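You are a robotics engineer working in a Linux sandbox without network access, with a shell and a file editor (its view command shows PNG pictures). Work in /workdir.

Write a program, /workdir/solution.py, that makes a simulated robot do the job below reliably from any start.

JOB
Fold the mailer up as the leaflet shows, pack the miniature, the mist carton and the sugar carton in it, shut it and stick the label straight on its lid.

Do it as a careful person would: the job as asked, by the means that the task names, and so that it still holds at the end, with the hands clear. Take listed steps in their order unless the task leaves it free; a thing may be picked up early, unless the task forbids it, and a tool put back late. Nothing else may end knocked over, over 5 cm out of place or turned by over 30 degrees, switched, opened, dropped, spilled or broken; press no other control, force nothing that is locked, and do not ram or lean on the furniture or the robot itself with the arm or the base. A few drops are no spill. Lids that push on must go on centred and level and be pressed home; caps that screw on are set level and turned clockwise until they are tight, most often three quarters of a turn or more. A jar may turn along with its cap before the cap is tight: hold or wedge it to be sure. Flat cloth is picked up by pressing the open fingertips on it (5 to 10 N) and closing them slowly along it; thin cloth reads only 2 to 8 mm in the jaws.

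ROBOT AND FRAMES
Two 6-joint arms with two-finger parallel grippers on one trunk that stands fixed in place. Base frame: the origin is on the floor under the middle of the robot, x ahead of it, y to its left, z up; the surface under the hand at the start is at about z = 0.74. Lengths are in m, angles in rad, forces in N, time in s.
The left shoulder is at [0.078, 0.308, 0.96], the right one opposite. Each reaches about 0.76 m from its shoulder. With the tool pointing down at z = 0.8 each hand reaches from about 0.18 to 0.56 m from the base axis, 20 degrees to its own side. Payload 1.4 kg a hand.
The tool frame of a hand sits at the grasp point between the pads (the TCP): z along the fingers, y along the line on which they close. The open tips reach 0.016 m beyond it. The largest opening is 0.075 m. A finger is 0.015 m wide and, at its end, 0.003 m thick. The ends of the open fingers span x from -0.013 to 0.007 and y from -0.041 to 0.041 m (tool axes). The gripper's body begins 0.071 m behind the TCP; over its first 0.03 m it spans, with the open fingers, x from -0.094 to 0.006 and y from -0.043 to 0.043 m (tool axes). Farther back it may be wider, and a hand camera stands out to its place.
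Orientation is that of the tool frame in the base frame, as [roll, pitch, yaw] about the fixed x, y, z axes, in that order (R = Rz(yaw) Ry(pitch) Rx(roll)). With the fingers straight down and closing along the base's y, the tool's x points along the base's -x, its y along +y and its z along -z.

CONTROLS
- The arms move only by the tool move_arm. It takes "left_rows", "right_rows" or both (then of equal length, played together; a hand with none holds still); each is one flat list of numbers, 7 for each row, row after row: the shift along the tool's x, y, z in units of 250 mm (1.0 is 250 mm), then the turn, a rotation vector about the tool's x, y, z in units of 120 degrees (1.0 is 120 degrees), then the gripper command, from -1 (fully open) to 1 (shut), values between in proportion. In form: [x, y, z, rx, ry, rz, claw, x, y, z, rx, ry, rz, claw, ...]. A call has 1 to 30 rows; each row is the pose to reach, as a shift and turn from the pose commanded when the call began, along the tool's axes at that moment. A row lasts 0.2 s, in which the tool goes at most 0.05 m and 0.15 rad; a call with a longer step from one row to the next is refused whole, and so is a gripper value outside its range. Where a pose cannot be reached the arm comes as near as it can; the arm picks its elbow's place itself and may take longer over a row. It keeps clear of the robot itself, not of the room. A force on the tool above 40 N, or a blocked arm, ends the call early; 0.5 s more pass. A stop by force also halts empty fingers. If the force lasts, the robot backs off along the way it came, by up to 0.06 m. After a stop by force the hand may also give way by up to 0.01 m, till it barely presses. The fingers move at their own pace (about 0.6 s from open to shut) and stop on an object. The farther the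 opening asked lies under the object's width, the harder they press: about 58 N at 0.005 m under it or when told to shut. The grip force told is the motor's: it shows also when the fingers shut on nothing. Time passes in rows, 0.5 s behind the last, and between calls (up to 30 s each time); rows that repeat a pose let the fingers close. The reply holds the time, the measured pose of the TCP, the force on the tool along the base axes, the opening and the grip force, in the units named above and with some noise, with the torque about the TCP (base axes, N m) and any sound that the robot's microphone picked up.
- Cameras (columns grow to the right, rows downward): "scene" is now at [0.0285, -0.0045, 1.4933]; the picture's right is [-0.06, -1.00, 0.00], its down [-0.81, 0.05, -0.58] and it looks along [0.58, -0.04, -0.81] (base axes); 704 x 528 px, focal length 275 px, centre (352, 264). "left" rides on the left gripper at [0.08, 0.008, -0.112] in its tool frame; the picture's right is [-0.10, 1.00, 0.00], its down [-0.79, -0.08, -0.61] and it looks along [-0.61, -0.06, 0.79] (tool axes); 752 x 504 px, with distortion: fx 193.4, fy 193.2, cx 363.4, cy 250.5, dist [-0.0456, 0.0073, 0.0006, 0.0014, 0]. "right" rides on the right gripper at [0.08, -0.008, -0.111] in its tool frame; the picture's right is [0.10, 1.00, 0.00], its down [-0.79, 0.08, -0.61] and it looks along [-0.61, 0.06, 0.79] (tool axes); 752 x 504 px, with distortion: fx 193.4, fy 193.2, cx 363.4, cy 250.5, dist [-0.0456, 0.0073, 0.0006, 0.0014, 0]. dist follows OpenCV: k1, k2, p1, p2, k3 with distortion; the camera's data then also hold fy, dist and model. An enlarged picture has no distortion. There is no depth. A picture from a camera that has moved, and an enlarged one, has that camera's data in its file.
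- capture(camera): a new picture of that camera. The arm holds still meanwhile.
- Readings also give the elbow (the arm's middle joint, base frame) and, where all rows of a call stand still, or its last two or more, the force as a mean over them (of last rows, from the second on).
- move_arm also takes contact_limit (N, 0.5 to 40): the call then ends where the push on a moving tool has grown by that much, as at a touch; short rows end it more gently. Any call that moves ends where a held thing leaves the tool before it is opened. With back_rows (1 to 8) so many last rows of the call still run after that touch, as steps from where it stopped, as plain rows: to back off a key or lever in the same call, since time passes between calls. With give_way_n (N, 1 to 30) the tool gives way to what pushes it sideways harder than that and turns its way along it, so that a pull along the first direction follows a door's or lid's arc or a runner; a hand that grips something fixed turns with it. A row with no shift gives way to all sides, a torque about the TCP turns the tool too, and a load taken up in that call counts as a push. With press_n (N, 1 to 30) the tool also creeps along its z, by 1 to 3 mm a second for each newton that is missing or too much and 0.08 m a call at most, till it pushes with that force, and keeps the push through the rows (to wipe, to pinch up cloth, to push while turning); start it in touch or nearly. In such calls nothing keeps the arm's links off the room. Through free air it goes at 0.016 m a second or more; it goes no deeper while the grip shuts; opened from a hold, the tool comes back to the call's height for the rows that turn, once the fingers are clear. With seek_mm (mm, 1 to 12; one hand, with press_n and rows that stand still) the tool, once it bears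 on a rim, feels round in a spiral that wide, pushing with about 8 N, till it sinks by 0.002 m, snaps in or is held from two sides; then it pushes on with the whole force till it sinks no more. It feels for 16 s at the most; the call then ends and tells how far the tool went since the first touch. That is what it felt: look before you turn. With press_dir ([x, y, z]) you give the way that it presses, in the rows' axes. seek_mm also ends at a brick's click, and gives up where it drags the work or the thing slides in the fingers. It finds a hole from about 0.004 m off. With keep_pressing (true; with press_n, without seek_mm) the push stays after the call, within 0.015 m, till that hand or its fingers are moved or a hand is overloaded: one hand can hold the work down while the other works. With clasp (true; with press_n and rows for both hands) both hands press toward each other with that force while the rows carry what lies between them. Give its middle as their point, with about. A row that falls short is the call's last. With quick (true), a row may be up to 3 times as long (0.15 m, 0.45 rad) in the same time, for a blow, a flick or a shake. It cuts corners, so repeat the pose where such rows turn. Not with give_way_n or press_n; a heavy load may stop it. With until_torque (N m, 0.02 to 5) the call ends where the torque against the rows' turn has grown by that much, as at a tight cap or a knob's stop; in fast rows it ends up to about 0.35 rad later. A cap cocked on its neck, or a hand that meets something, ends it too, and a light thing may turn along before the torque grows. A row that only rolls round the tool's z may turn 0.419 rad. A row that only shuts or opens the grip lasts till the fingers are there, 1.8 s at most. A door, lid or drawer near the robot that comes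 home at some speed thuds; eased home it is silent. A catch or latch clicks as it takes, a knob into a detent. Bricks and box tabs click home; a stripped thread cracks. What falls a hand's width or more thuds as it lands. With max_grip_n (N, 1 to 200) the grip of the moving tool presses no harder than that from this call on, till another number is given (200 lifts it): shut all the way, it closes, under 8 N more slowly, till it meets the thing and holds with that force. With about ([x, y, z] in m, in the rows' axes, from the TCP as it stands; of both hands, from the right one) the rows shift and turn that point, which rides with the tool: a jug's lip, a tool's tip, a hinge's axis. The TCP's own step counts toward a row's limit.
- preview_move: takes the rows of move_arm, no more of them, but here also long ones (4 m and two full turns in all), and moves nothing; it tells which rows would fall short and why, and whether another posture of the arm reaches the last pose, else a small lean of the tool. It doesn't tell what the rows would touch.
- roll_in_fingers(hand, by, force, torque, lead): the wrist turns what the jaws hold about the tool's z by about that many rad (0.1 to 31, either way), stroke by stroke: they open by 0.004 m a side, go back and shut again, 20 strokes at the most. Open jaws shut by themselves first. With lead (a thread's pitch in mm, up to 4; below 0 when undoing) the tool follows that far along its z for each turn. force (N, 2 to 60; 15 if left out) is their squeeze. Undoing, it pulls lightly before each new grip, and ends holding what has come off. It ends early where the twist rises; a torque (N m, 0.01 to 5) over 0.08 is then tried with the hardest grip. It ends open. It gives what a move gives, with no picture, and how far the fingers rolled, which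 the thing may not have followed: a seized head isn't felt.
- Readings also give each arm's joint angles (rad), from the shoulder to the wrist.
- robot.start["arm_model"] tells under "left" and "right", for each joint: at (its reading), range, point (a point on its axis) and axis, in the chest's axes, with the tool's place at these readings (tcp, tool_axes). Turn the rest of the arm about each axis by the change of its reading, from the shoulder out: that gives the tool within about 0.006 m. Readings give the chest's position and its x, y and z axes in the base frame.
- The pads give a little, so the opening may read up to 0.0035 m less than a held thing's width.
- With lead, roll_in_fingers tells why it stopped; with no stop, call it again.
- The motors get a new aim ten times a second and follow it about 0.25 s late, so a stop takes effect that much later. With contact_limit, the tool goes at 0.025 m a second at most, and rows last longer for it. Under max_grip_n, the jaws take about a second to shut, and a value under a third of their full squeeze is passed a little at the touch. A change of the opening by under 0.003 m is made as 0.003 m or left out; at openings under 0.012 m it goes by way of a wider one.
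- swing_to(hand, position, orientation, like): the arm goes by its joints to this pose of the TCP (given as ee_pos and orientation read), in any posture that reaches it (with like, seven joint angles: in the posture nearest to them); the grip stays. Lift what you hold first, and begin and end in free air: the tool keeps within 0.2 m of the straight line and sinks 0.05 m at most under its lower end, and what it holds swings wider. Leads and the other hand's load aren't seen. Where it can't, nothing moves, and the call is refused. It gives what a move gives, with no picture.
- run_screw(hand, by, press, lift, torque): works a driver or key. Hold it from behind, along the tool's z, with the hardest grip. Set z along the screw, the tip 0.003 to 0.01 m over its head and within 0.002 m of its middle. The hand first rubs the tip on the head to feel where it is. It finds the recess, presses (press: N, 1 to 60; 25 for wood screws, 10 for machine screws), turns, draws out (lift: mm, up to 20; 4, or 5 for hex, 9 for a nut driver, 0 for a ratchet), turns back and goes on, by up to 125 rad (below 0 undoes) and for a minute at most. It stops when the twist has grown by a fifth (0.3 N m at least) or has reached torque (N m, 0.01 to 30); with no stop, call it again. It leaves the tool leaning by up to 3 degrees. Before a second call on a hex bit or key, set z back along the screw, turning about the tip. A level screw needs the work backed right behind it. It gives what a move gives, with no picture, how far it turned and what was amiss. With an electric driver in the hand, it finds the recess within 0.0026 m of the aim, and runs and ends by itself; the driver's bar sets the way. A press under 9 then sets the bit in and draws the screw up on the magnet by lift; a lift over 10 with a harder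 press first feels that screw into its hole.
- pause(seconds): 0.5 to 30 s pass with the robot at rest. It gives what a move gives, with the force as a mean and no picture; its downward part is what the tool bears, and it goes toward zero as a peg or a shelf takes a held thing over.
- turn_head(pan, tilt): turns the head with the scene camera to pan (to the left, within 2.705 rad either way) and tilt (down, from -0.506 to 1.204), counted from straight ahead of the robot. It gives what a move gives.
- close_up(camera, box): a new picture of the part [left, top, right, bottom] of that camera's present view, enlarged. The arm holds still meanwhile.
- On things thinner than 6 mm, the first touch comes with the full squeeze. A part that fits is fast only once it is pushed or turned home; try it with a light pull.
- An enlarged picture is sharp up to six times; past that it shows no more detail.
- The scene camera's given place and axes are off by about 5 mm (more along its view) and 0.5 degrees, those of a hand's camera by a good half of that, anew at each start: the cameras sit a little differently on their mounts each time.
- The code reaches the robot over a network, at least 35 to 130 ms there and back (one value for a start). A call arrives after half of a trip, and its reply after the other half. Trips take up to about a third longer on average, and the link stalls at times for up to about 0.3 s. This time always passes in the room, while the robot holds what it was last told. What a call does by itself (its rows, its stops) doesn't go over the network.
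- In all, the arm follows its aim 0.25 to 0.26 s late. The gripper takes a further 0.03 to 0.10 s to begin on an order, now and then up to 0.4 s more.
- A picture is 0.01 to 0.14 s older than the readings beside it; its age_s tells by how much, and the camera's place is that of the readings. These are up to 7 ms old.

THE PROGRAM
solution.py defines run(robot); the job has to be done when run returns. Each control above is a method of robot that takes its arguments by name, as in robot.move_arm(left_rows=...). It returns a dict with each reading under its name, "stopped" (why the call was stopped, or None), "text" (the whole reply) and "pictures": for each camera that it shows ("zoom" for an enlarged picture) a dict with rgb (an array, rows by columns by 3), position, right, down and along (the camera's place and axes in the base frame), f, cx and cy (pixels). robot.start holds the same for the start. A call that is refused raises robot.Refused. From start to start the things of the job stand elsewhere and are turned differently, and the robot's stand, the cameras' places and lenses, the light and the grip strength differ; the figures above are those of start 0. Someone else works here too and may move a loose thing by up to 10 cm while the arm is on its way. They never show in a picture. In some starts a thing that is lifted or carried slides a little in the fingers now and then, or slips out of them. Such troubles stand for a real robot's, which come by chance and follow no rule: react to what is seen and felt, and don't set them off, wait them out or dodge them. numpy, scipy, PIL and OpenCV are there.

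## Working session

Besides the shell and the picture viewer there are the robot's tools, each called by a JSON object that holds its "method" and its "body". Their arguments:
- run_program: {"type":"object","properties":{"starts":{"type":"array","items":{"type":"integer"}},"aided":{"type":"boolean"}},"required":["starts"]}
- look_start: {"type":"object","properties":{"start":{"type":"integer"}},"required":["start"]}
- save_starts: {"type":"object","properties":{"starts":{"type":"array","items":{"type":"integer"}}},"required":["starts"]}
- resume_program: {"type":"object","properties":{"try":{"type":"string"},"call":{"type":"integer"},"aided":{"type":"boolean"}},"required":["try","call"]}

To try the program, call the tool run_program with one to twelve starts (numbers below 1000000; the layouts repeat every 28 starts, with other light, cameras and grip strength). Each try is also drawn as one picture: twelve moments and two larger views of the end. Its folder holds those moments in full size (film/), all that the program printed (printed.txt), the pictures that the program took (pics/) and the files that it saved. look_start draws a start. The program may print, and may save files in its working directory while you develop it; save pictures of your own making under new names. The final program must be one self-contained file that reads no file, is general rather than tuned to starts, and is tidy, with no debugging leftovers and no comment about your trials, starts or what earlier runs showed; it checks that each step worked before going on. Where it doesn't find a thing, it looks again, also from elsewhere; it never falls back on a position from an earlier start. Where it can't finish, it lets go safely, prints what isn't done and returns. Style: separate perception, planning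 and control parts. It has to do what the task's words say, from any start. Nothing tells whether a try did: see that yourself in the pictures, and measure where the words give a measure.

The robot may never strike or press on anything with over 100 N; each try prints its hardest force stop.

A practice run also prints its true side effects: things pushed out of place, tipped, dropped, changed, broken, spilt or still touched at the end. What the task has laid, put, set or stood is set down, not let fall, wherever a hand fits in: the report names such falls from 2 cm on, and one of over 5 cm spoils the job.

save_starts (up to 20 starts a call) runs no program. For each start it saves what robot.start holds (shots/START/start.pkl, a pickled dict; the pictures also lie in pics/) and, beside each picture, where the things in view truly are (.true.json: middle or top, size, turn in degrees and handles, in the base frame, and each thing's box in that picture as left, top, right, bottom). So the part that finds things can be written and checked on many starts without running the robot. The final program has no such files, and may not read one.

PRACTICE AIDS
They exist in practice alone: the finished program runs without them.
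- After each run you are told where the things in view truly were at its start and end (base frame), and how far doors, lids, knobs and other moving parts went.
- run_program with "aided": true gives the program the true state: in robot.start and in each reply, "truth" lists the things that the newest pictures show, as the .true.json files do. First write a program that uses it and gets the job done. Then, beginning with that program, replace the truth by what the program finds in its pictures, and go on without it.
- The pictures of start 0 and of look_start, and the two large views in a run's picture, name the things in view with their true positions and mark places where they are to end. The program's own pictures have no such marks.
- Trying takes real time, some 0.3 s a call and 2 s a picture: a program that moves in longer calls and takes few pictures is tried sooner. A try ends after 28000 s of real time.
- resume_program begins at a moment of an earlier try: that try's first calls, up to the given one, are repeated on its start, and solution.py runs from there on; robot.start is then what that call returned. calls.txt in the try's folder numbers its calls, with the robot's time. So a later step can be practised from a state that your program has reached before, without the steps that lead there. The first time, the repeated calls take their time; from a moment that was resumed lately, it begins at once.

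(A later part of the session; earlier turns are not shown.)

```bash
cd /workdir && cat src/30_rig.py && cat dev/dbg.py dev/all.py dev/mk.sh dev/rp.py
```

```text
# ----------------------------------------------------------------------------------------------
# Control
# ----------------------------------------------------------------------------------------------

FRICTION = vec(.0045, .012, .0095, .007, .0075, .006)   # how far each joint stays behind its command, rad
BACKLASH = vec(.003, .0007, .0007, .0009, .0026, .002)
TOO_CLOSE = 'a hand comes too close to the robot'


class Arm:
    """One arm's state: what it was told, and what that takes to overcome friction."""

    def __init__(self, hand, reply):
        self.hand, self.model = hand, ArmModel(hand)
        self.read(reply)
        self.lash = np.zeros(6)
        self.restart(Aim(self.reading, self.width))

    def read(self, reply):
        angles = reply[self.hand + '_orientation']
        self.reading = Frame(reply[self.hand + '_ee_pos'], Rotation.from_euler('xyz', angles).as_matrix())
        self.q = inverse(self.hand, self.reading)[0]
        self.width = reply[self.hand + '_gripper_width']
        self.force = vec(*reply[self.hand + '_contact_force'])

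    def restart(self, command):
        self.command, self.goal, self.lead = command, self.q, np.zeros(6)
        self.aim = Aim(self.tool, command.width)

    @property
    def true_q(self):
        return self.q - self.lash

    @property
    def tool(self):
        return self.model.tool(self.true_q)

    @property
    def lag(self):
        """How far the fingertips are from their aim."""
        return self.aim.tips - self.tool(vec(0, 0, TIP))

    @property
    def lacking(self):
        """The further push that would bring the fingertips to their aim."""
        arms = levers(self.hand, self.q)
        return np.linalg.solve(arms.T @ (arms / STIFFNESS[:, None]), self.lag)

    @property
    def parts(self):
        return self.model.parts(self.true_q, self.width)

    def refit(self, sights):
        fit_arm(self.model, sights)
        self.aim = Aim(self.model.tool(self.goal), self.aim.width)

    def shift(self, height):
        self.model.x = self.model.x + height * np.eye(len(self.model.x))[2]
        self.aim = self.aim.shifted(height * UP)

    def advance(self, aim):
        """Carry the plan on to an aim; gives what the motors have to be told for it."""
        goal, _ = self.model.solve(aim.frame)
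        joints = chain(self.hand, goal)[1]
        friction = FRICTION + vec(0, 0.019, 0, 0, 0, 0) * (np.linalg.norm(joints[4] - joints[0]) - 0.35)
        limit = np.maximum(friction, np.abs(self.lead) - np.abs(goal - self.goal))
        self.lead = np.clip(self.lead + 3 * (goal - self.goal), -limit, limit)
        self.lash = np.clip(self.lash + (goal - self.goal), -BACKLASH, BACKLASH)
        self.goal, self.aim = goal, aim
        give = levers(self.hand, goal) @ aim.push / STIFFNESS
        for share in np.linspace(1, 0, 21):
            told = forward(self.hand, np.clip(goal + self.lead + self.lash + share * give, Q_LO + 0.01, Q_HI - 0.01))
            room = body_room(self.model, told, aim.width) - 0.003
            if room > 0:
                break
        return Aim(told, aim.width).shifted(vec(max(-room, 0), 0, 0))

    def rows(self, commands):
        """move_arm's rows for these commands."""
        rows, origin = [], self.command.frame.inverse()
        for command in commands:
            step = origin @ command.frame
            rows += [*(step.p / 0.25), *(logv(step.R) / np.radians(120)), np.clip(1 - 2 * command.width / OPEN, -1, 1)]
        return [float(v) for v in rows]


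def cut(here, plans, shift, turn, jaw):
    """Cut the hands' lists of aims into steps of limited size; the k-th aims of both are reached together."""
    paths = {hand: [] for hand in plans}
    for k in range(max(map(len, plans.values()))):
        there = {hand: plan[k] if k < len(plan) and plan[k] else here[hand] for hand, plan in plans.items()}
        count = 1
        for hand in plans:
            step = here[hand].frame.inverse() @ there[hand].frame
            count = max(count, np.linalg.norm(step.p) / shift, np.linalg.norm(logv(step.R)) / turn,
                        abs(there[hand].width - here[hand].width) / jaw,
                        np.linalg.norm(there[hand].push - here[hand].push) / 2.5)
        count = int(np.ceil(count - 1e-6))
        for hand in plans:
            paths[hand] += [here[hand].toward(there[hand], (i + 1) / count) for i in range(count)]
        here = there
    return paths


class Rig:
    """The robot, moved and read in the table's frame."""

    def __init__(self, robot):
        self.robot, self.reply = robot, robot.start
        self.arms = {hand: Arm(hand, robot.start) for hand in HANDS}
        self.eye_error = Frame()
        self.overview = None
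        self.brace = None   # the hand that holds the mailer down and pushes against the other
        self.clicks = 0

    def take(self, reply):
        self.reply = reply
        self.clicks += 'click' in reply['text'].partition('heard')[2]
        for arm in self.arms.values():
            arm.read(reply)

    def move(self, speed=0.12, options=None, **plans):
        """Take the hands through their lists of aims. A stop drops both hands' pushes, which are taken up again."""
        for hand, other in zip(HANDS, HANDS[::-1]):
            held = self.arms[hand].aim
            if hand == self.brace and hand not in plans:
                plans[hand] = [held.pushing(held.push * UP - aim.push * (0.5, 0.5, 0)) for aim in plans[other]]
        for _ in range(8):
            paths = cut({hand: self.arms[hand].aim for hand in plans}, plans, 0.2 * speed, min(0.12, 0.04 + 0.6 * speed), 0.026)
            for hand, path in paths.items():
                rooms = [self.arms[hand].model.solve(aim.frame)[1] for aim in path]
                if min(rooms) < 0:
                    raise Trouble(f'the {hand} hand cannot reach {np.round(path[np.argmin(rooms)].frame.p, 3)}')
            pressing = {hand: [arm.aim] for hand, arm in self.arms.items() if hand not in plans and arm.aim.push.any()}
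            plans, hitch = self.play(paths, options or {})
            if not plans:
                return
            if hitch != TOO_CLOSE and 'left the tool' not in hitch:
                break
            if pressing:
                self.move(0.06, **pressing)
        raise Trouble(f'a move was stopped ({hitch})')

    def play(self, paths, options):
        """Send the rows for these paths; gives what a stop has left of them, and its reason."""
        commands = {hand: [self.arms[hand].advance(aim) for aim in path] for hand, path in paths.items()}
        commands = cut({hand: self.arms[hand].command for hand in paths}, commands, 0.049, 0.148, OPEN)
        first, count = 0, len(next(iter(commands.values())))
        while first < count:
            batch = self.approved({hand: part[first:first + 30] for hand, part in commands.items()})
            if batch is None:
                return {hand: path[first * len(path) // count:] for hand, path in paths.items()}, TOO_CLOSE
            self.take(self.robot.move_arm(**self.rows(batch), **options))
            if self.reply['stopped']:
                row = re.search(r'row (\d+)', self.reply['stopped'])
                done = min(first + (int(row[1]) - 1 if row else 0), count - 1)
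                for hand, arm in self.arms.items():
                    arm.restart(Aim(arm.reading, (commands[hand][done] if hand in paths else arm.command).width))
                return {hand: path[done * len(path) // count:] for hand, path in paths.items()}, self.reply['stopped']
            for hand, part in batch.items():
                self.arms[hand].command = part[-1]
            first += len(part)
        return None, None

    def rows(self, batch):
        return {hand + '_rows': self.arms[hand].rows(part) for hand, part in batch.items()}

    def approved(self, batch):
        """As many of these commands as the robot can follow; it judges by the jaws' present opening, so the rest may do later.

        None where a hand comes too close to the robot's body; that hand keeps farther off from then on."""
        while True:
            verdict = self.robot.preview_move(**self.rows(batch))['text']
            if 'fall short' not in verdict:
                return batch
            row = int(re.search(r'row (\d+)', verdict)[1])
            if row <= 2:
                break
            batch = {hand: part[:row - 2] for hand, part in batch.items()}
        for hand in batch:
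            self.arms[hand].restart(self.arms[hand].command)
        for hand, part in batch.items():
            model = self.arms[hand].model
            room = body_room(model, part[row - 1].frame, self.arms[hand].width)
            if f'{hand} hand would' in verdict and 'body' in verdict and room + model.shyness < 0.018:
                model.shyness += max(room, 0) + 0.002
                return None
        raise Trouble(verdict)

    def settle(self, *hands, tolerance=0.0012, tries=2):
        """Take out what friction has left between a free hand and its aim."""
        for _ in range(tries):
            off = [h for h in hands if np.linalg.norm(self.arms[h].tool.p - self.arms[h].aim.frame.p) > tolerance]
            if not off:
                return
            for hand in off:
                arm = self.arms[hand]
                error = arm.goal - arm.true_q
                reverse = (error * arm.lead < 0) & (np.abs(error) > 0.002)
                arm.lead = np.where(reverse, np.sign(error) * 0.85 * FRICTION, arm.lead + error)
            self.play({hand: [self.arms[hand].aim] for hand in off}, {})

    def turn_head(self, pan, tilt):
        self.take(self.robot.turn_head(pan=pan, tilt=tilt))
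        self.eye_error = Frame()

    def look(self, point=None, size=None):
        """A picture from the head camera: all of it, or enlarged to show size (m, top to bottom) round a point."""
        if point is None:
            view = self.overview = View(self.robot.capture(camera='scene')['pictures']['scene'])
        else:
            whole = self.overview
            radius = max(size / 2 * whole.f[0] / ((point - whole.frame.p) @ whole.frame.R[:, 2]), 30) * vec(4 / 3, 1)
            radius = np.minimum(radius, whole.size / 2)
            middle = np.clip(whole.project(point), radius, whole.size - radius)
            box = [int(round(v)) for v in (*(middle - radius), *(middle + radius))]
            view = View(self.robot.close_up(camera='scene', box=box)['pictures']['zoom'])
        view.frame = self.eye_error @ view.frame
        return view

    def hand_view(self, hand):
        """A picture from a hand's camera, and that camera's mount on the tool."""
        arm = self.arms[hand]
        view = View(self.robot.capture(camera=hand)['pictures'][hand])
        mount = arm.reading.inverse() @ view.frame
        view.frame = arm.model.camera(arm.true_q, mount)
        return view, mount


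import pickle, time, traceback
np.set_printoptions(precision=4, suppress=True, linewidth=170)
TRUE_NAME = {'front wall': 'front', 'back wall': 'back', 'lid': 'lid', 'tuck flap': 'flap'}
for _s, _w in (('L', 'left'), ('R', 'right')):
    TRUE_NAME.update({f'{_w} front ear': 'front ear' + _s, f'{_w} back ear': 'back ear' + _s, f'{_w} outer wall': 'outer' + _s, f'{_w} wall top': 'top' + _s,
                      f'{_w} inner wall': 'inner' + _s, f'{_w} lid wing': 'wing' + _s})
SHORT = {n: {'front': 'F', 'back': 'B', 'lid': 'Lid', 'flap': 'Fl'}.get(n) or ''.join(w[0] for w in n[:-1].split()) + n[-1] for n in PANELS}


class Spy:
    """Counts calls and keeps the truth."""
    def __init__(self, robot):
        self.r = robot; self.start = robot.start; self.Refused = robot.Refused; self.n = 0; self.truth = {}
    def __getattr__(self, name):
        def call(**kw):
            rep = getattr(self.r, name)(**kw); self.n += 1
            if rep.get('stopped'): print(f'#{self.n} STOP', rep['stopped'][:110])
            heard = rep.get('text', '').partition('heard')[2].split('\n')[0]
            if heard and not globals().get('Fake'): print(f'#{self.n} heard{heard[:60]}')
            if rep.get('truth'): self.truth = {t['name'].replace('mailer ', ''): t for t in rep['truth']}
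            return rep
        return call


def freeze(o):
    if isinstance(o, dict): return {k: freeze(v) for k, v in o.items()}
    if isinstance(o, (list, tuple)): return type(o)(freeze(v) for v in o)
    if type(o).__name__ in ('Frame', 'Aim', 'Arm', 'ArmModel', 'Mailer', 'Block', 'Table', 'Cargo'): return {'__c': type(o).__name__, **freeze(o.__dict__)}
    return o
def thaw(o):
    if isinstance(o, dict):
        d = {k: thaw(v) for k, v in o.items() if k != '__c'}
        if '__c' in o: x = object.__new__(globals()[o['__c']]); x.__dict__.update(d); return Mailer(x.frame, x.angles) if o['__c'] == 'Mailer' else x
        return d
    if isinstance(o, (list, tuple)): return type(o)(thaw(v) for v in o)
    return o
def pack_view(v):
    return dict(png=cv2.imencode('.png', v.rgb)[1].tobytes(), position=v.frame.p, right=v.frame.R[:, 0], down=v.frame.R[:, 1], along=v.frame.R[:, 2], f=v.f[0], fy=v.f[1], cx=v.centre[0], cy=v.centre[1], dist=v.dist)


class Dev(Job):
    """Takes the mailer from the truth, and logs."""
    first, last, tries, verbose, C, step = 0, 99, 1, True, None, -1
    def __init__(s, robot):
        spy = Spy(robot); s.log = []; s.shown = {}; s.sticky = {}
        st = min(map(pickle.loads, STATES), key=lambda st: abs(st['reply']['t'] - robot.start['t']) + 100 * np.abs(vec(*st['reply']['left_ee_pos']) - robot.start['left_ee_pos']).sum()) if 'STATES' in globals() else None
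        if st: spy.n, spy.start = st['n'], st['reply']
        Job.__init__(s, spy)
        if st:
            s.rig.__dict__.update(thaw(st['rig'])); s.__dict__.update(thaw(st['job'])); s.hands = [Hand(s, h) for h in HANDS]; s.first = s.step; s.rig.look()
        s.L, s.R = s.hands
    def keep(s):
        st = dict(n=s.rig.robot.n, reply={k: v for k, v in s.rig.reply.items() if k not in ('pictures', 'truth')},
                  rig=freeze({k: v for k, v in s.rig.__dict__.items() if k not in ('robot', 'reply', 'overview')}),
                  job=freeze({k: v for k, v in s.__dict__.items() if k not in ('rig', 'hands', 'L', 'R', 'log', 'demands', 'first', 'last', 'tries', 'verbose')}))
        pickle.dump(st, open(f'state{s.rig.robot.n}.pkl', 'wb'))
    def true_box(s):
        T = s.rig.robot.truth; m = T.get('mailer')
        if m is None: return None, 0, 0
        F = flat(*m['centre'][:2], m['yaw'])
        if s.C is None: s.C = s.box.frame @ F.inverse()
        s.sticky.update({TRUE_NAME[k]: t['now'] for k, t in T.items() if 'now' in t})
        return Mailer(s.C @ F, s.sticky), m['tilt'], m['centre'][2] - 0.7415
    def shot(s, tag, v=None, prior=None):
        v = v or s.look(s.box.frame(mm(0, 50, 40)), 0.46); box, tilt, z = s.true_box()
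        s.log.append(dict(n=s.rig.robot.n, tag=tag, step=s.step, view=pack_view(v), tint=s.tint, true=freeze(box), tilt=tilt, prior=freeze(prior or s.box), seen=freeze(s.box), arms=freeze(s.rig.arms), T=s.rig.robot.truth, cartons=freeze(s.cartons), C=freeze(s.C)))
        return box, tilt, z
    def tell(s, box, tilt, z):
        if box is None: return 'no truth'
        d = s.box.frame.inverse() @ box.frame; out = ''
        for n, a in box.angles.items():
            if abs(a - s.shown.get(n, 0)) > 2.5: out += f'{SHORT[n]}={a:.0f} '; s.shown[n] = a
        if np.abs(d.p).max() > 0.0025 or abs(d.yaw) > 1.5 or tilt > 1: out += f'|{d.p[0] * 1000:.0f},{d.p[1] * 1000:.0f},{d.yaw:.0f}' + (f' t{tilt}' if tilt > 1 else '')
        return out
    def now(s, hand):
        a = hand.arm; r = lambda v: ','.join(f'{x:.0f}' for x in v); B = s.box.frame.R.T; m = vec(SIDE[hand.name] * -1, 1, 1)
        return f"{hand.name[0].upper()}(e {r(-m * (B @ a.lag) * 1000)} L {r(m * (B @ a.load))} w{a.width * 1000:.0f})"
    def note(s, tag, *hands):
        if tag is None: return
        if getattr(s, 'traced', ''): print('   lag/extra', s.traced); s.traced = ''
        if not hands: print(f'#{s.rig.robot.n}', tag)
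        elif s.verbose: print(f' {s.rig.robot.n + 1}', tag, *(s.now(h) for h in hands), s.tell(*s.shot(tag)))
    def evidence(s, size):
        if size > 0.5: print(f' {s.rig.robot.n} SEARCH')
        s.ev = Job.evidence(s, size); return s.ev
    def observe(s, doubts=(), **expected):
        prior = s.box.folded(**expected); view = Job.observe(s, doubts, **expected); mis = s.ev.mismatch(s.box); del s.ev
        box, tilt, z = s.shot('observe', view, prior); t = s.tell(box, tilt, z) if box else ''; d = prior.frame.inverse() @ s.box.frame
        fresh = [TRUE_NAME[k] for k, v in s.rig.robot.truth.items() if 'now' in v]
        seen = ' '.join(f'{SHORT[n]}~{a:.0f}' for n, a in s.box.angles.items() if n in doubts or (box and n in fresh and abs(a - box.angles[n]) > 10) or (not box and abs(a - prior.angles[n]) > 8))
        moved = f'moved {d.p[0] * 1000:.0f},{d.p[1] * 1000:.0f},{d.yaw:.0f}' if np.abs(d.p).max() > 0.005 or abs(d.yaw) > 3 else ''
        if t or seen or moved or mis > 0.06: print(f' {s.rig.robot.n} obs', *filter(None, (t, seen, moved, f'MIS {mis:.2f}' * int(mis > 0.06))))
        return view
    def begin(s, k):
        s.step = k
        if k > s.last: raise Trouble('enough')
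        s.keep(); print(f'== {k} {STEPS[k].name} state{s.rig.robot.n} t={s.rig.reply["t"]:.0f}')
    def trace(s, hand, extra, way): s.traced = getattr(s, 'traced', '') + f' {hand.arm.lag @ way * 1000:.0f}/{extra:.1f}'
    def main(s, body=None):
        try:
            if s.box is None: s.survey()
            (body or s.work)()
        except Trouble as e: print('END:', e)
        except Exception: print(traceback.format_exc())
        s.keep(); print('last state', s.rig.robot.n, 't', s.rig.reply['t'])
        for i in range(0, len(s.log), 50): pickle.dump(s.log[i:i + 50], open(f'log{i:04d}.pkl', 'wb'))


def WHY(o, *aims):
    for a in aims:
        q, room = o.model.solve(a.frame); body = np.vstack([*o.model.parts(q, a.width)[1:], a.frame(o.cargo)])
        print('   why', a.tips, 'q', q.round(2), 'room %.2f things %.3f table %.3f other %.3f z %.3f plat %.3f' % (room, o.things.query(body)[0].min(), o.table.clearance(body).min(), o.other_arm.query(body)[0].min(), body[:, 2].min() - TABLE, body_room(o.model, forward(o.model.hand, q), a.width)))


if 'sys' not in globals():
    import builtins
    def print(*a, **k):
        with open('out.txt', 'a') as f: builtins.print(*a, file=f)
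        if globals().get('LOUD') or str(a[0]).startswith(('END', 'last', 'Traceback')): builtins.print(*a)


def _park(self, park=Hand.park):
    if self.job.verbose and self.job.step >= 0 and np.linalg.norm(self.arm.aim.tips - self.job.box.frame.p) < 0.3:
        t = self.job.tell(*self.job.shot('park'))
        if t: print(f' {self.rig.robot.n} park', t)
    park(self)
Hand.park = _park


def _load(self):
    bent = (inverse(self.hand, self.command.frame)[0] - self.q) / FRICTION
    return np.linalg.lstsq(levers(self.hand, self.q) / (STIFFNESS * FRICTION)[:, None], bent, rcond=None)[0]
Arm.load = property(_load)
ArmModel.shyness = 0.

def run(robot):
    Dev(robot).main()
#!/bin/bash
# usage: mk.sh main.py [state.pkl ...]
cd /workdir; cat src/*.py dev/dbg.py $1 > solution.py; shift
if [ -n "$1" ]; then python3 -c "
import sys
print('\nSTATES =', repr([open(f,'rb').read() for f in sys.argv[1:]]))" "$@" >> solution.py; fi
python3 -m py_compile solution.py
"""replay(run) -> Job with table and tint from an unaided run's pictures; ev(j, n) -> Evidence of zoom picture n"""
exec(open('/workdir/dev/off.py').read())
def pic(png):
    j=json.load(open(png[:-4]+'.json')); j['rgb']=cv2.cvtColor(cv2.imread(png),cv2.COLOR_BGR2RGB); return j
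class Replay:
    Refused=Exception
    def __init__(s,run):
        s.start=pickle.load(open('/workdir/shots/0/start.pkl','rb')); s.dir=f'/workdir/runs/{run}/pics/'
        for h in HANDS: s.start[h+'_ee_pos']=[0.24,0.52*SIDE[h],1.0]
        s.queue=sorted(glob.glob(s.dir+'*_zoom.png'),key=lambda f:int(os.path.basename(f).split('_')[0]))
    def turn_head(s,**k): return {**s.start,'text':''}
    def capture(s,camera): return {'pictures':{'scene':pic(sorted(glob.glob(s.dir+'*_scene.png'))[1])}}
    def close_up(s,**k): return {'pictures':{'zoom':pic(s.queue.pop(0) if len(s.queue)>1 else s.queue[0])}}
def replay(run):
    j=Job(Replay(run)); j.overlook(0,1.1); return j
def ev(j,n):
    j.rig.robot.queue=[j.rig.robot.dir+f'{n:03d}_zoom.png']; return j.evidence(0.46)
def draw(e,box):
    im=bgr(e.view).copy(); dots(im,e.view.project(e.edges(box)),(0,255,0))
    return np.hstack([im,cv2.cvtColor(np.uint8(127+127*e.card),cv2.COLOR_GRAY2BGR)])
```

```bash
cd /workdir && for r in runs/109_start*; do echo == $r; grep -a -E "tucked|astride|^.{0,12} 67|home" $r/out.txt | cut -c1-200 | head -8; done
```

```text
== runs/109_start154
 670 raised L(e 3,-2,-2 L -0,-1,3 w9) |-3,-3,-0
 677 obs oR=12 tR=6 iR=6 
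 1076 tucked R(e 3,5,4 L -1,6,-4 w52) Lid=58 Fl=115 
 1079 astride R(e 0,5,3 L -0,3,-8 w52) 
 1082 67 R(e -1,11,-1 L -1,-2,-4 w72) Lid=54 Fl=109 
 1107 home R(e -2,21,1 L -1,-2,-19 w72) Lid=65 
 1124 home R(e 2,7,-3 L -1,-1,-19 w72) Lid=84 Fl=97 |-0,-14,-7
== runs/109_start312
 674 park B=89 
 677 obs oR~92
 954 tucked R(e 4,7,10 L -2,7,-8 w53) Lid=48 Fl=115 |-2,3,2
 957 astride R(e 2,8,10 L -1,4,-10 w53) |-2,3,2
 960 67 R(e 1,14,2 L -1,-2,-4 w72) Lid=51 Fl=97 wL=104 |-2,3,2
 975 home R(e 1,8,-4 L -0,-1,-18 w72) Lid=85 Fl=55 wL=100 |-2,3,2
== runs/109_start405
 672 obs F=90 
 1049 tucked R(e 2,5,3 L -1,6,-4 w52) Lid=61 Fl=115 
 1052 astride R(e 1,4,-1 L -0,2,-6 w54) Lid=58 
 1055 67 R(e -0,11,0 L -0,-2,-4 w72) Lid=52 Fl=109 
 1072 home R(e 1,6,-7 L -0,-1,-17 w72) Lid=92 Fl=88 
== runs/109_start409
 1193 tucked R(e 3,3,-1 L -1,5,-3 w53) Lid=65 Fl=115 
 1196 astride R(e 2,2,-4 L -0,2,-6 w52) Fl=109 
 1199 67 R(e 2,7,-6 L -0,-2,-2 w72) 
 1212 home R(e 3,6,-7 L -0,-2,-18 w72) Lid=92 Fl=88 iR=97 
== runs/109_start412
 673 inside L(e -5,4,3 L 7,-0,2 w33) beL=89 oL=89 tL=98 iL=64 |-4,5,-4
 676 out 15 L(e 7,11,8 L 14,-1,1 w33) R(e 6,-8,-8 L 7,-1,-19 w2) tL=79 iL=90 beR=86 |-7,10,-7
 679 down L(e 10,8,4 L 14,-0,-15 w33) R(e 6,-8,-8 L 7,-1,-19 w2) iL=93 |-7,10,-7
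 1058 tucked R(e 3,4,2 L -1,5,-4 w53) Lid=62 Fl=115 
 1061 astride R(e 1,3,1 L -0,2,-7 w52) Lid=59 
 1064 67 R(e 0,9,-2 L -0,-2,-3 w72) Fl=108 
 1077 home R(e 2,6,-6 L -0,-1,-17 w72) Lid=92 Fl=88 
== runs/109_start417
 671 obs feR~86 beR~97 moved -15,24,-16
 678 park beR=79 
== runs/109_start428
 675 raised L(e 2,-2,-2 L 0,-0,4 w9) 
 1026 tucked R(e 2,4,4 L -1,5,-4 w53) Lid=58 Fl=115 
 1029 astride R(e 1,4,3 L -1,3,-8 w51) wL=104 
 1032 67 R(e 0,11,1 L -1,-2,-4 w72) Lid=55 Fl=109 
 1049 home R(e 2,6,-6 L -0,-1,-17 w72) Lid=92 Fl=88 
== runs/109_start429
 673 inside R(e -9,-3,2 L 8,1,1 w32) feR=89 beR=89 oR=89 tR=98 iR=64 
 676 out 15 R(e 1,-4,4 L 15,2,2 w32) L(e -2,-3,-2 L 8,1,-13 w8) |7,-0,-1
 679 down R(e 4,-8,1 L 15,2,-14 w32) L(e -2,-3,-2 L 8,1,-13 w9) tR=95 iR=68 |8,-1,-1
 1006 tucked R(e 2,3,2 L -1,5,-4 w52) Lid=59 Fl=115 
 1009 astride R(e -1,4,2 L -0,3,-8 w52) 
 1012 67 R(e -1,9,-0 L -0,-2,-4 w72) Lid=56 Fl=108 
 1029 home R(e -0,5,-6 L 0,-1,-18 w72) Lid=92 Fl=88 
== runs/109_start430
 673 park iL=95 
 676 obs oR~91
 937 tucked R(e 3,4,3 L -1,6,-4 w52) Lid=59 Fl=115 
 940 astride R(e 1,4,2 L -1,3,-9 w52) 
 943 67 R(e -0,9,-1 L -0,-1,-4 w72) Fl=108 wL=104 
 956 home R(e 2,5,-6 L -0,-1,-18 w72) Lid=92 Fl=88 
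== runs/109_start432
 672 obs feR~92 beR~92 moved -11,7,-5
 679 park |2,-2,-3
 1033 tucked R(e 2,4,4 L -1,6,-4 w52) Lid=61 Fl=115 tL=95 iL=84 
 1036 astride R(e 1,4,1 L -0,2,-6 w52) 
 1039 67 R(e 2,9,-0 L -1,-1,-4 w72) Lid=58 Fl=108 
 1052 home R(e 4,6,-6 L -0,-1,-18 w72) Lid=92 Fl=88 
== runs/109_start434
 671 out 16 L(e 12,12,5 L 14,-2,4 w32) R(e 6,-7,-8 L 8,-1,-18 w2) tL=70 iL=110 |-5,2,-2
 674 down L(e 15,5,-5 L 15,-1,-12 w32) R(e 5,-7,-8 L 8,-1,-19 w2) tL=81 iL=99 |-5,2,-2
 677 obs moved -7,4,-2
 1065 tucked R(e 3,5,4 L -1,6,-3 w52) Lid=61 Fl=115 
 1068 astride R(e 1,5,2 L -0,2,-7 w52) 
 1071 67 R(e 0,11,-2 L -0,-2,-3 w72) Lid=58 Fl=108 
 1084 home R(e 1,7,-5 L -0,-1,-18 w72) Lid=92 Fl=88 
== runs/109_start435
 894 tucked R(e 3,4,4 L -1,6,-4 w52) Lid=57 Fl=115 
 897 astride R(e 1,5,3 L -0,2,-7 w52) 
 900 67 R(e 0,11,0 L -1,-2,-4 w72) Fl=109 
 919 home R(e 3,10,-7 L -0,-2,-17 w72) Lid=92 Fl=88 
 932 home R(e 11,-8,-5 L -1,0,-21 w72) 
```

```bash
cd /workdir && for s in 312 154 435 409; do echo == $s; sed -n '/^== 12/,/^== 14/p' runs/109_start$s/out.txt | cut -c1-260 | head -30; done; cat dev/see.py
```

```text
== 312
== 12 the tuck flap state855 t=909
 872 folded R(e 3,0,2 L -0,-0,0 w2) Lid=-23 Fl=97 
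 876 park Fl=55 
 883 park Lid=-19 
 886 obs Fl~56
== 13 shutting the lid state886 t=955
#896 drawn 6/6 to [ 0.403 -0.   ] -80
 901 park F=91 |1,-3,-1
 918 side top 7 L(e -2,-1,1 L -1,0,-8 w29) tL=87 iL=93 
 921 side top 13 L(e -1,-3,-2 L -0,0,-13 w29) tL=95 iL=85 
 924 side top 20 L(e -0,-7,-5 L 1,-0,-19 w29) 
   lag/extra  -4/-0.2 1/0.0 -2/-0.1 1/0.2 -1/0.4 -4/-0.1 -2/-0.3 2/0.1 6/1.1 5/1.8 4/2.3 11/4.0
 954 tucked R(e 4,7,10 L -2,7,-8 w53) Lid=48 Fl=115 |-2,3,2
 957 astride R(e 2,8,10 L -1,4,-10 w53) |-2,3,2
 960 67 R(e 1,14,2 L -1,-2,-4 w72) Lid=51 Fl=97 wL=104 |-2,3,2
   lag/extra  7/0.2 4/-0.4 4/-0.8 2/-1.0
 975 home R(e 1,8,-4 L -0,-1,-18 w72) Lid=85 Fl=55 wL=100 |-2,3,2
 978 park Lid=64 Fl=60 |-2,3,2
 981 park |-2,3,2
 984 obs moved 5,6,7
== 14 the label state984 t=1032
== 154
== 12 the tuck flap state977 t=1014
 994 folded R(e 1,-1,0 L -1,1,-0 w2) Lid=-24 Fl=98 
 998 park Fl=56 
 1007 park Lid=-20 
 1010 obs Fl~56
== 13 shutting the lid state1010 t=1063
#1020 drawn 5/5 to [ 0.403 -0.   ] -80
 1025 park |-1,-3,-1
 1042 side top 7 L(e -3,-0,1 L -2,1,-9 w30) 
 1045 side top 13 L(e -3,-3,-1 L -1,1,-14 w30) tL=95 iL=84 
 1048 side top 20 L(e -1,-5,-4 L -1,0,-21 w30) 
   lag/extra  -6/-0.5 3/0.3 -4/-0.0 2/0.1 -1/-0.5 -1/-0.9 2/-1.0 6/-0.3 3/-0.2 5/0.4 5/1.1
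 1076 tucked R(e 3,5,4 L -1,6,-4 w52) Lid=58 Fl=115 
 1079 astride R(e 0,5,3 L -0,3,-8 w52) 
 1082 67 R(e -1,11,-1 L -1,-2,-4 w72) Lid=54 Fl=109 
   lag/extra  9/0.2 8/0.4 9/0.6 10/1.2 10/1.9 9/2.1 9/2.2 9/2.2 9/2.2
 1107 home R(e -2,21,1 L -1,-2,-19 w72) Lid=65 
   lag/extra  1/-0.8 4/-0.7 6/0.4 5/1.3 5/2.0
 1124 home R(e 2,7,-3 L -1,-1,-19 w72) Lid=84 Fl=97 |-0,-14,-7
 1127 park Lid=81 |-0,-15,-8
 1130 park |-0,-15,-8
 1133 obs moved -1,-15,-7
== 14 the label state1133 t=1150
== 435
== 12 the tuck flap state817 t=868
 834 folded R(e 0,-1,1 L 0,0,0 w2) Lid=-24 Fl=98 
 838 park Fl=56 
 845 park Lid=-20 
 848 obs Fl~46
== 13 shutting the lid state848 t=914
 862 side top 7 L(e -1,1,4 L -2,1,-10 w30) tL=92 iL=88 
 865 side top 13 L(e -1,-0,2 L -2,1,-16 w30) tL=95 iL=84 
 868 side top 20 L(e -1,-5,-1 L -1,1,-21 w30) 
   lag/extra  -3/-0.3 3/-0.0 -5/-0.5 2/0.0 -1/-0.5 2/-0.4 2/-0.2 4/0.3 2/0.4 5/1.5
 894 tucked R(e 3,4,4 L -1,6,-4 w52) Lid=57 Fl=115 
 897 astride R(e 1,5,3 L -0,2,-7 w52) 
 900 67 R(e 0,11,0 L -1,-2,-4 w72) Fl=109 
   lag/extra  8/-0.0 8/-0.0 7/-0.1 7/0.0 4/-0.5 1/-1.0
 919 home R(e 3,10,-7 L -0,-2,-17 w72) Lid=92 Fl=88 
   lag/extra  -15/-1.0 -9/-1.0 -4/-0.9
 932 home R(e 11,-8,-5 L -1,0,-21 w72) 
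== 14 the label state943 t=980
== 409
== 12 the tuck flap state1114 t=1240
 1131 folded R(e 0,-1,-1 L 0,-1,1 w2) Lid=-23 Fl=96 
 1135 park Fl=55 
 1144 park Lid=-20 
 1147 obs Fl~46
== 13 shutting the lid state1147 t=1287
 1161 side top 7 L(e 0,5,2 L 1,-0,-7 w30) 
 1164 side top 13 L(e 1,5,0 L 1,-0,-13 w30) tL=83 iL=96 
 1167 side top 20 L(e 3,3,-2 L -0,0,-20 w30) 
   lag/extra  -4/-0.2 1/0.1 -7/-0.6 1/-0.5 -2/-1.0 -3/-1.0 -0/-1.0 3/-0.6 3/-0.4 -1/-1.0
 1193 tucked R(e 3,3,-1 L -1,5,-3 w53) Lid=65 Fl=115 
 1196 astride R(e 2,2,-4 L -0,2,-6 w52) Fl=109 
 1199 67 R(e 2,7,-6 L -0,-2,-2 w72) 
   lag/extra  -2/-1.0 1/-1.0 -4/-1.0
 1212 home R(e 3,6,-7 L -0,-2,-18 w72) Lid=92 Fl=88 iR=97 
== 14 the label state1221 t=1343
# usage: see.py run n1 n2 ... [crop=x0,y0,x1,y1] [scale=s]  -> pics/m.png of logged shots
exec(open('/workdir/dev/off.py').read())
opt=dict(a.split('=') for a in sys.argv[1:] if '=' in a); args=[a for a in sys.argv[1:] if '=' not in a]
ims=[]
for a in args:
    if '_' in a: Lg=log(a); continue
    e=min(Lg,key=lambda e:abs(e['n']-int(a))); im=bgr(unpack_view(e['view']))
    if 'crop' in opt: x0,y0,x1,y1=map(int,opt['crop'].split(',')); im=im[y0:y1,x0:x1]
    s=float(opt.get('scale',1)); im=cv2.resize(im,None,fx=s,fy=s,interpolation=cv2.INTER_AREA if s<1 else cv2.INTER_CUBIC)
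    cv2.putText(im,f"{e['n']} {e['tag']}",(4,14),0,0.5,(0,0,255),1,cv2.LINE_AA); ims.append(im)
c=int(opt.get('cols',2)); ims=[cv2.resize(i,ims[0].shape[1::-1]) for i in ims]
while len(ims)%c and len(ims)>c: ims.append(0*ims[0])
os.makedirs('/workdir/pics',exist_ok=True); cv2.imwrite('/workdir/pics/m.png',np.vstack([np.hstack(ims[i:i+c]) for i in range(0,len(ims),c)])); print(ims[0].shape)
```

```bash
cd /workdir && python3 dev/see.py 109_start312 954 960 984 109_start154 1082 1107 1133 cols=3 scale=0.7
```

```text
(370, 493, 3)
```

View /workdir/pics/m.png

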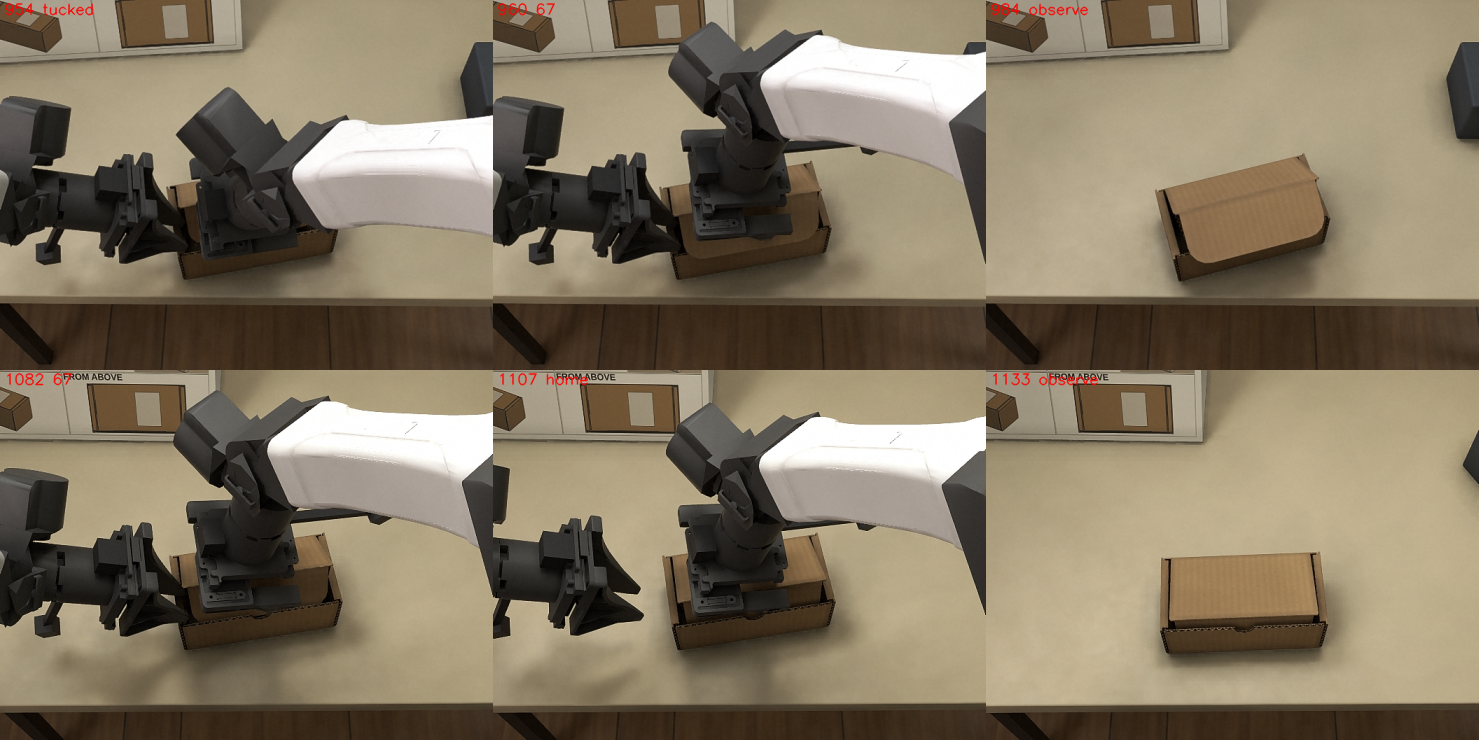

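```bash
cd /workdir && sed -n '/^def shut_lid/,/^def move_by/p' dev/src_105/40_fold.py; for r in runs/09[0-9]_start* runs/10[0-8]_start* runs/08[3-9]_start*; do [ -f $r/out.txt ] || continue; t=$(grep -a -E " (tucked|astride|67|home) R" $r/out.txt | sed -E 's/^ *[0-9]+ //; s/ w[0-9]+\)/)/; s/ (t|i|w|fe|be|o)[LR]=[0-9]+//g; s/R\(e /(/g' | head -4 | tr '\n' ' ' | cut -c1-230); [ -n "$t" ] && echo ${r#runs/} $t; done | tail -32
```

```text
def shut_lid(hand, holder):
    """Fold the flap in, bring it down behind the front wall with the jaws astride it and the lid, and press the lid home."""
    hold_by_side(holder)
    hand.job.observe()
    lid, flap = hand.job.box.angles['lid'], max(hand.job.box.angles['flap'], 45)
    start = over_flap(lid, flap, 12)
    hand.reach(start.shifted(mm(30, 0, 40)))
    hand.go(start)
    way = [over_flap(max(lid, a), b) for a, b in ((lid, flap), (0, 68), (15, 80), (25, 95), (28, 106)) if b >= flap]
    way += [over_flap(a, 115, width=52) for a in np.linspace(np.clip(lid, 30, 40), 62, 5)]
    hand.follow(way, 4)
    hand.job.note('tucked', hand)
    if np.linalg.norm(hand.lag) > 0.018:
        raise Trouble('the flap does not go in')
    hand.go(on_lid(63, 22, 54, 5, 2.5), speed=0.04)
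    hand.job.note('astride', hand)
    hand.go(on_lid(64, 12, 57, 6), on_lid(67, 5, 66, 6), speed=0.04)
    hand.job.note('67', hand)
    holder.lift_off()
    holder.go(on_side_top(120, 30), speed=0.06)
    hand.follow([on_lid(lid, 5, 68, 7) for lid in (76, 83, 90)], 5)
    hand.go(on_lid(90, 5, 68, 12), on_lid(90, 5, 68, 18), speed=0.04)
    hand.job.note('home', hand)
    hand.lift_off()


def move_by_wall(job, target):
098_start297 tucked (4,3,2 L -1,5,-3) Lid=60 Fl=115 astride (1,12,3 L -0,0,-5) Lid=57 Fl=110 |-9,13,8 67 (0,14,2 L -0,-2,-6) |-9,13,8 home (3,11,-7 L -1,-2,-16) Lid=92 Fl=88 |-9,12,7
098_start308 tucked (4,4,5 L -1,6,-4) Lid=57 Fl=115 astride (2,13,7 L -1,1,-7) Lid=53 |-5,9,4 67 (1,13,2 L -1,-2,-7) Lid=56 Fl=109 |-5,9,4 home (4,9,-6 L -1,-2,-17) Lid=92 Fl=88 |-5,8,4
098_start309 tucked (5,3,-1 L -0,4,-3) Lid=58 Fl=115 astride (2,10,4 L -0,0,-6) |-4,6,4 67 (2,12,0 L -1,-2,-6) Fl=109 |-4,6,4 home (2,7,-7 L -0,-2,-17) Lid=92 Fl=88 |-4,6,4
098_start312 tucked (3,2,0 L -1,6,-5) Lid=54 Fl=115 astride (-1,11,5 L -1,2,-7) Lid=61 |-4,9,5 67 (-0,13,2 L -1,-1,-8) Lid=58 Fl=109 |-4,9,5 home (1,5,-6 L -0,-1,-17) Lid=92 Fl=88 |-4,7,5
098_start313 tucked (4,3,3 L -0,5,-3) Lid=60 Fl=115 astride (1,10,4 L -0,1,-6) Lid=55 |-4,6,4 67 (-0,12,1 L -0,-2,-6) Fl=109 |-4,6,4 home (2,9,-6 L -0,-2,-17) B=91 Lid=92 Fl=88 |-4,5,4
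098_start314 tucked (4,2,1 L -1,6,-4) Lid=55 Fl=115 astride (0,11,6 L -0,1,-7) |-3,7,4 67 (0,13,2 L -1,-2,-7) Fl=109 |-3,7,4 home (1,10,-7 L -0,-2,-17) Lid=92 Fl=88 |-3,7,4
098_start316 tucked (4,4,4 L -1,6,-4) Lid=59 Fl=115 astride (2,9,4 L -1,2,-7) Lid=55 |-3,7,3 67 (2,13,1 L -1,-2,-6) Fl=109 |-3,7,3 home (3,10,-7 L -1,-2,-16) Lid=92 Fl=88 |-3,7,3
098_start322 tucked (2,5,5 L -1,7,-5) Lid=60 Fl=115 astride (-2,13,5 L -1,2,-8) Lid=55 Fl=111 |-8,10,7 67 (-2,14,1 L -0,-2,-7) Lid=58 |-8,10,7 home (1,10,-7 L -0,-2,-17) Lid=92 Fl=88 |-8,10,7
098_start325 tucked (3,2,3 L -1,7,-5) Lid=54 Fl=115 astride (-1,12,6 L -0,2,-9) Fl=112 |-7,10,7 67 (-3,16,2 L -0,-2,-6) Fl=109 |-7,10,7 home (-1,13,-7 L -0,-3,-15) Lid=92 Fl=88 |-7,8,6
098_start326 tucked (-8,26,18 L -0,3,-2) Lid=17 Fl=65 tucked (4,3,2 L -1,7,-4) Lid=58 Fl=115 astride (3,8,3 L -1,2,-7) Fl=112 |1,6,3 67 (3,11,1 L -1,-2,-7) Fl=109 |1,6,3
104_start326 tucked (3,3,2 L -1,6,-3) Lid=62 Fl=115 astride (1,4,1 L -0,3,-8) Lid=59 67 (1,7,-1 L -0,-2,-6) Fl=109 home (1,3,-6 L -0,-1,-19) Lid=92 Fl=88
083_start140 tucked (4,2,0 L -1,6,-4) Lid=54 Fl=115 astride (2,10,6 L -1,2,-7) |-4,8,4 67 (1,13,2 L -1,-2,-7) Fl=109 |-4,8,4 home (3,9,-7 L -1,-2,-17) Lid=92 Fl=88 |-4,8,4
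083_start141 tucked (5,4,2 L -1,6,-3) Lid=67 Fl=115 astride (3,7,-0 L -1,1,-6) Lid=63 Fl=111 |0,4,4 67 (3,5,-6 L -0,-2,-4) Lid=71 Fl=104 |0,4,4 home (4,4,-7 L -1,-1,-17) Lid=92 Fl=88 |1,4,4
083_start145 tucked (3,3,4 L -1,7,-4) Lid=57 Fl=115 astride (-1,14,7 L -1,1,-7) Lid=54 |-7,11,8 67 (-1,14,4 L -1,-2,-8) Fl=110 |-7,11,8 home (1,9,-7 L -0,-2,-17) Lid=92 Fl=88 |-6,10,7
083_start146 tucked (4,4,-0 L -1,5,-4) Lid=60 Fl=115 astride (1,9,3 L -0,1,-6) Lid=57 |-3,6,4 67 (1,10,1 L -0,-2,-7) Fl=109 |-4,6,4 home (1,6,-6 L -0,-2,-17) Lid=92 Fl=88 |-3,5,4
083_start152 tucked (3,4,2 L -1,5,-3) Lid=52 Fl=115 astride (0,13,7 L -1,1,-7) Fl=112 |-5,11,7 67 (-0,16,5 L -1,-2,-8) Fl=109 |-5,10,7 home (3,10,-8 L -1,-2,-17) Lid=92 Fl=88 |-5,10,7
083_start153 tucked (5,3,4 L -1,6,-4) Lid=57 Fl=115 astride (2,11,5 L -1,1,-8) Lid=54 |-8,7,6 67 (1,14,1 L -0,-2,-6) Fl=109 |-8,7,6 home (3,10,-6 L -1,-2,-16) Lid=92 Fl=88 |-8,7,6
083_start156 tucked (2,3,-0 L -1,6,-3) Lid=70 Fl=115 astride (3,8,-1 L -0,1,-4) Lid=64 Fl=109 |-1,7,5 67 (2,9,-3 L -1,-1,-6) |-1,7,5 home (3,9,-6 L -1,-1,-19) B=91 Lid=92 Fl=88 |-1,7,5
083_start158 tucked (3,4,4 L -1,6,-4) Lid=59 Fl=115 astride (-0,8,2 L -0,1,-6) |-2,5,2 67 (-1,11,0 L -0,-2,-6) Lid=56 Fl=109 |-2,5,2 home (1,7,-6 L -0,-1,-17) Lid=92 Fl=88 |-2,5,2
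083_start159 tucked (3,4,5 L -1,6,-4) Lid=56 Fl=115 astride (-0,10,5 L -1,2,-8) Fl=111 |-4,9,6 67 (-0,13,1 L -0,-2,-6) |-4,9,6 home (2,9,-8 L -0,-2,-16) Lid=92 Fl=88 |-4,9,6
087_start144 tucked (4,4,3 L -1,6,-4) Lid=60 Fl=115 astride (1,11,4 L -0,1,-7) Lid=57 |-4,7,4 67 (1,11,2 L -1,-2,-7) Fl=108 |-4,7,4 home (2,6,-6 L -0,-2,-17) Lid=92 Fl=88 |-3,5,4
087_start151 tucked (0,3,4 L -0,6,-4) Lid=61 Fl=115 astride (-2,10,5 L 0,1,-7) Lid=56 Fl=111 |-5,9,6 67 (-2,12,2 L -0,-2,-7) |-5,9,6 home (0,9,-7 L -0,-2,-17) Lid=92 Fl=88 |-5,9,6
087_start154 tucked (3,4,3 L -1,6,-4) Lid=59 Fl=115 astride (-0,11,5 L -1,1,-7) Fl=110 |-7,10,7 67 (-0,17,3 L -1,-2,-7) Lid=55 |-7,10,7 home (1,12,-6 L -0,-2,-16) Lid=92 Fl=88 |-7,10,7
087_start156 tucked (0,9,4 L -0,4,-3) Lid=54 Fl=115 |-6,7,5 astride (-2,14,5 L 0,-1,-5) Fl=112 |-9,13,9 67 (-1,14,3 L -1,-2,-7) Lid=57 Fl=110 |-9,13,9 home (2,10,-7 L -0,-2,-16) Lid=92 Fl=88 |-9,11,8
087_start17 tucked (4,4,1 L -1,6,-2) Lid=66 Fl=115 astride (2,8,-0 L -1,2,-7) Lid=60 Fl=112 |-1,8,5 67 (2,9,-2 L -1,-1,-6) Lid=63 Fl=108 |-1,8,5 home (4,8,-7 L -1,-1,-18) Lid=92 Fl=88 |-1,8,5
087_start173 tucked (4,3,3 L -1,6,-4) Lid=59 Fl=115 astride (0,13,7 L -0,1,-6) Lid=54 |-5,9,7 67 (0,14,3 L -1,-2,-7) Lid=57 Fl=109 |-5,9,7 home (3,8,-6 L -0,-2,-17) Lid=92 Fl=88 |-5,9,7
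087_start174 tucked (-6,26,17 L -0,2,-2) Lid=20 Fl=65 |-3,4,3 tucked (-3,26,18 L -1,2,-3) Lid=29 Fl=97 |-17,20,16 tucked (6,5,3 L -1,6,-3) Lid=57 Fl=115 astride (3,12,6 L -1,2,-8) Lid=54 |-2,8,5
087_start177 tucked (5,3,2 L -1,5,-2) Lid=55 Fl=115 astride (2,8,4 L -1,2,-7) Lid=59 Fl=109 |-4,6,4 67 (1,11,-0 L -0,-2,-6) |-4,6,4 home (2,7,-6 L -0,-2,-17) Lid=92 Fl=88 |-4,5,4
087_start186 tucked (3,5,3 L -1,6,-2) Lid=66 Fl=115 astride (1,9,2 L -0,1,-6) Lid=58 Fl=112 |2,8,4 67 (1,8,-3 L -0,-2,-5) Lid=65 Fl=107 |2,8,4 home (2,6,-7 L -0,-2,-17) Lid=92 Fl=88 |2,7,4
087_start187 tucked (3,5,1 L -1,5,-4) Lid=61 Fl=115 astride (1,10,3 L -1,1,-7) Lid=55 |-2,6,4 67 (2,13,1 L -1,-2,-6) Fl=109 |-2,6,4 home (3,10,-8 L -0,-2,-16) Lid=92 Fl=88 |-2,6,4
087_start33 tucked (3,5,0 L -0,5,-3) Lid=62 Fl=115 astride (0,13,3 L -0,0,-6) Lid=56 |-5,9,7 67 (1,12,0 L -0,-2,-6) Lid=61 Fl=108 |-5,9,7 home (2,9,-7 L -1,-2,-17) Lid=92 Fl=88 |-5,9,7
087_start8 tucked (3,4,2 L -1,6,-4) Lid=68 Fl=115 astride (2,6,1 L -0,1,-6) Lid=61 Fl=110 |-2,6,4 67 (1,9,-0 L -1,-2,-6) |-2,6,4 home (4,7,-6 L -1,-2,-18) Lid=92 Fl=88 |-2,6,3
```

```bash
cd /workdir && sed -n '/^== 5/,/^== 7/p' runs/109_start417/out.txt | cut -c1-200 | tail -42; python3 dev/see.py 109_start417 620 671 678 685 cols=2 scale=0.9
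```

```text
== 6 the right wall state1217 t=1316
making room: the left hand cannot reach [0.274 0.238 0.843]
 1220 obs F~90
 1221 obs F~90
making room: the left hand cannot reach [0.274 0.238 0.843]
 1224 obs F~90
 1225 obs F~90
making room: the left hand cannot reach [0.274 0.238 0.843]
 1228 obs F~90
 1229 obs F~90
making room: the left hand cannot reach [0.274 0.238 0.843]
 1232 obs F~90
 1233 obs F~90
making room: the left hand cannot reach [0.274 0.238 0.843]
 1236 obs F~90
 1237 obs F~90
making room: the left hand cannot reach [0.274 0.238 0.843]
 1240 obs F~90
 1241 obs F~90
making room: the left hand cannot reach [0.274 0.238 0.843]
 1244 obs F~90
 1245 obs F~90
making room: the left hand cannot reach [0.274 0.238 0.843]
 1248 obs F~90
 1249 obs F~90
making room: the left hand cannot reach [0.274 0.238 0.843]
 1252 obs F~90
 1253 obs F~90
making room: the left hand cannot reach [0.274 0.238 0.843]
 1256 obs F~90
 1257 obs F~90
making room: the left hand cannot reach [0.274 0.238 0.843]
 1260 obs F~90
 1261 obs F~90
making room: the left hand cannot reach [0.274 0.238 0.843]
 1264 obs F~90
 1265 obs F~90
the right wall: the mailer cannot be brought to its place
 1268 obs F~90 oR~-1
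 1269 obs F~90 oR~-1
END: the step "the right wall" does not succeed
last state 1269 t 1334.3
(475, 634, 3)
```

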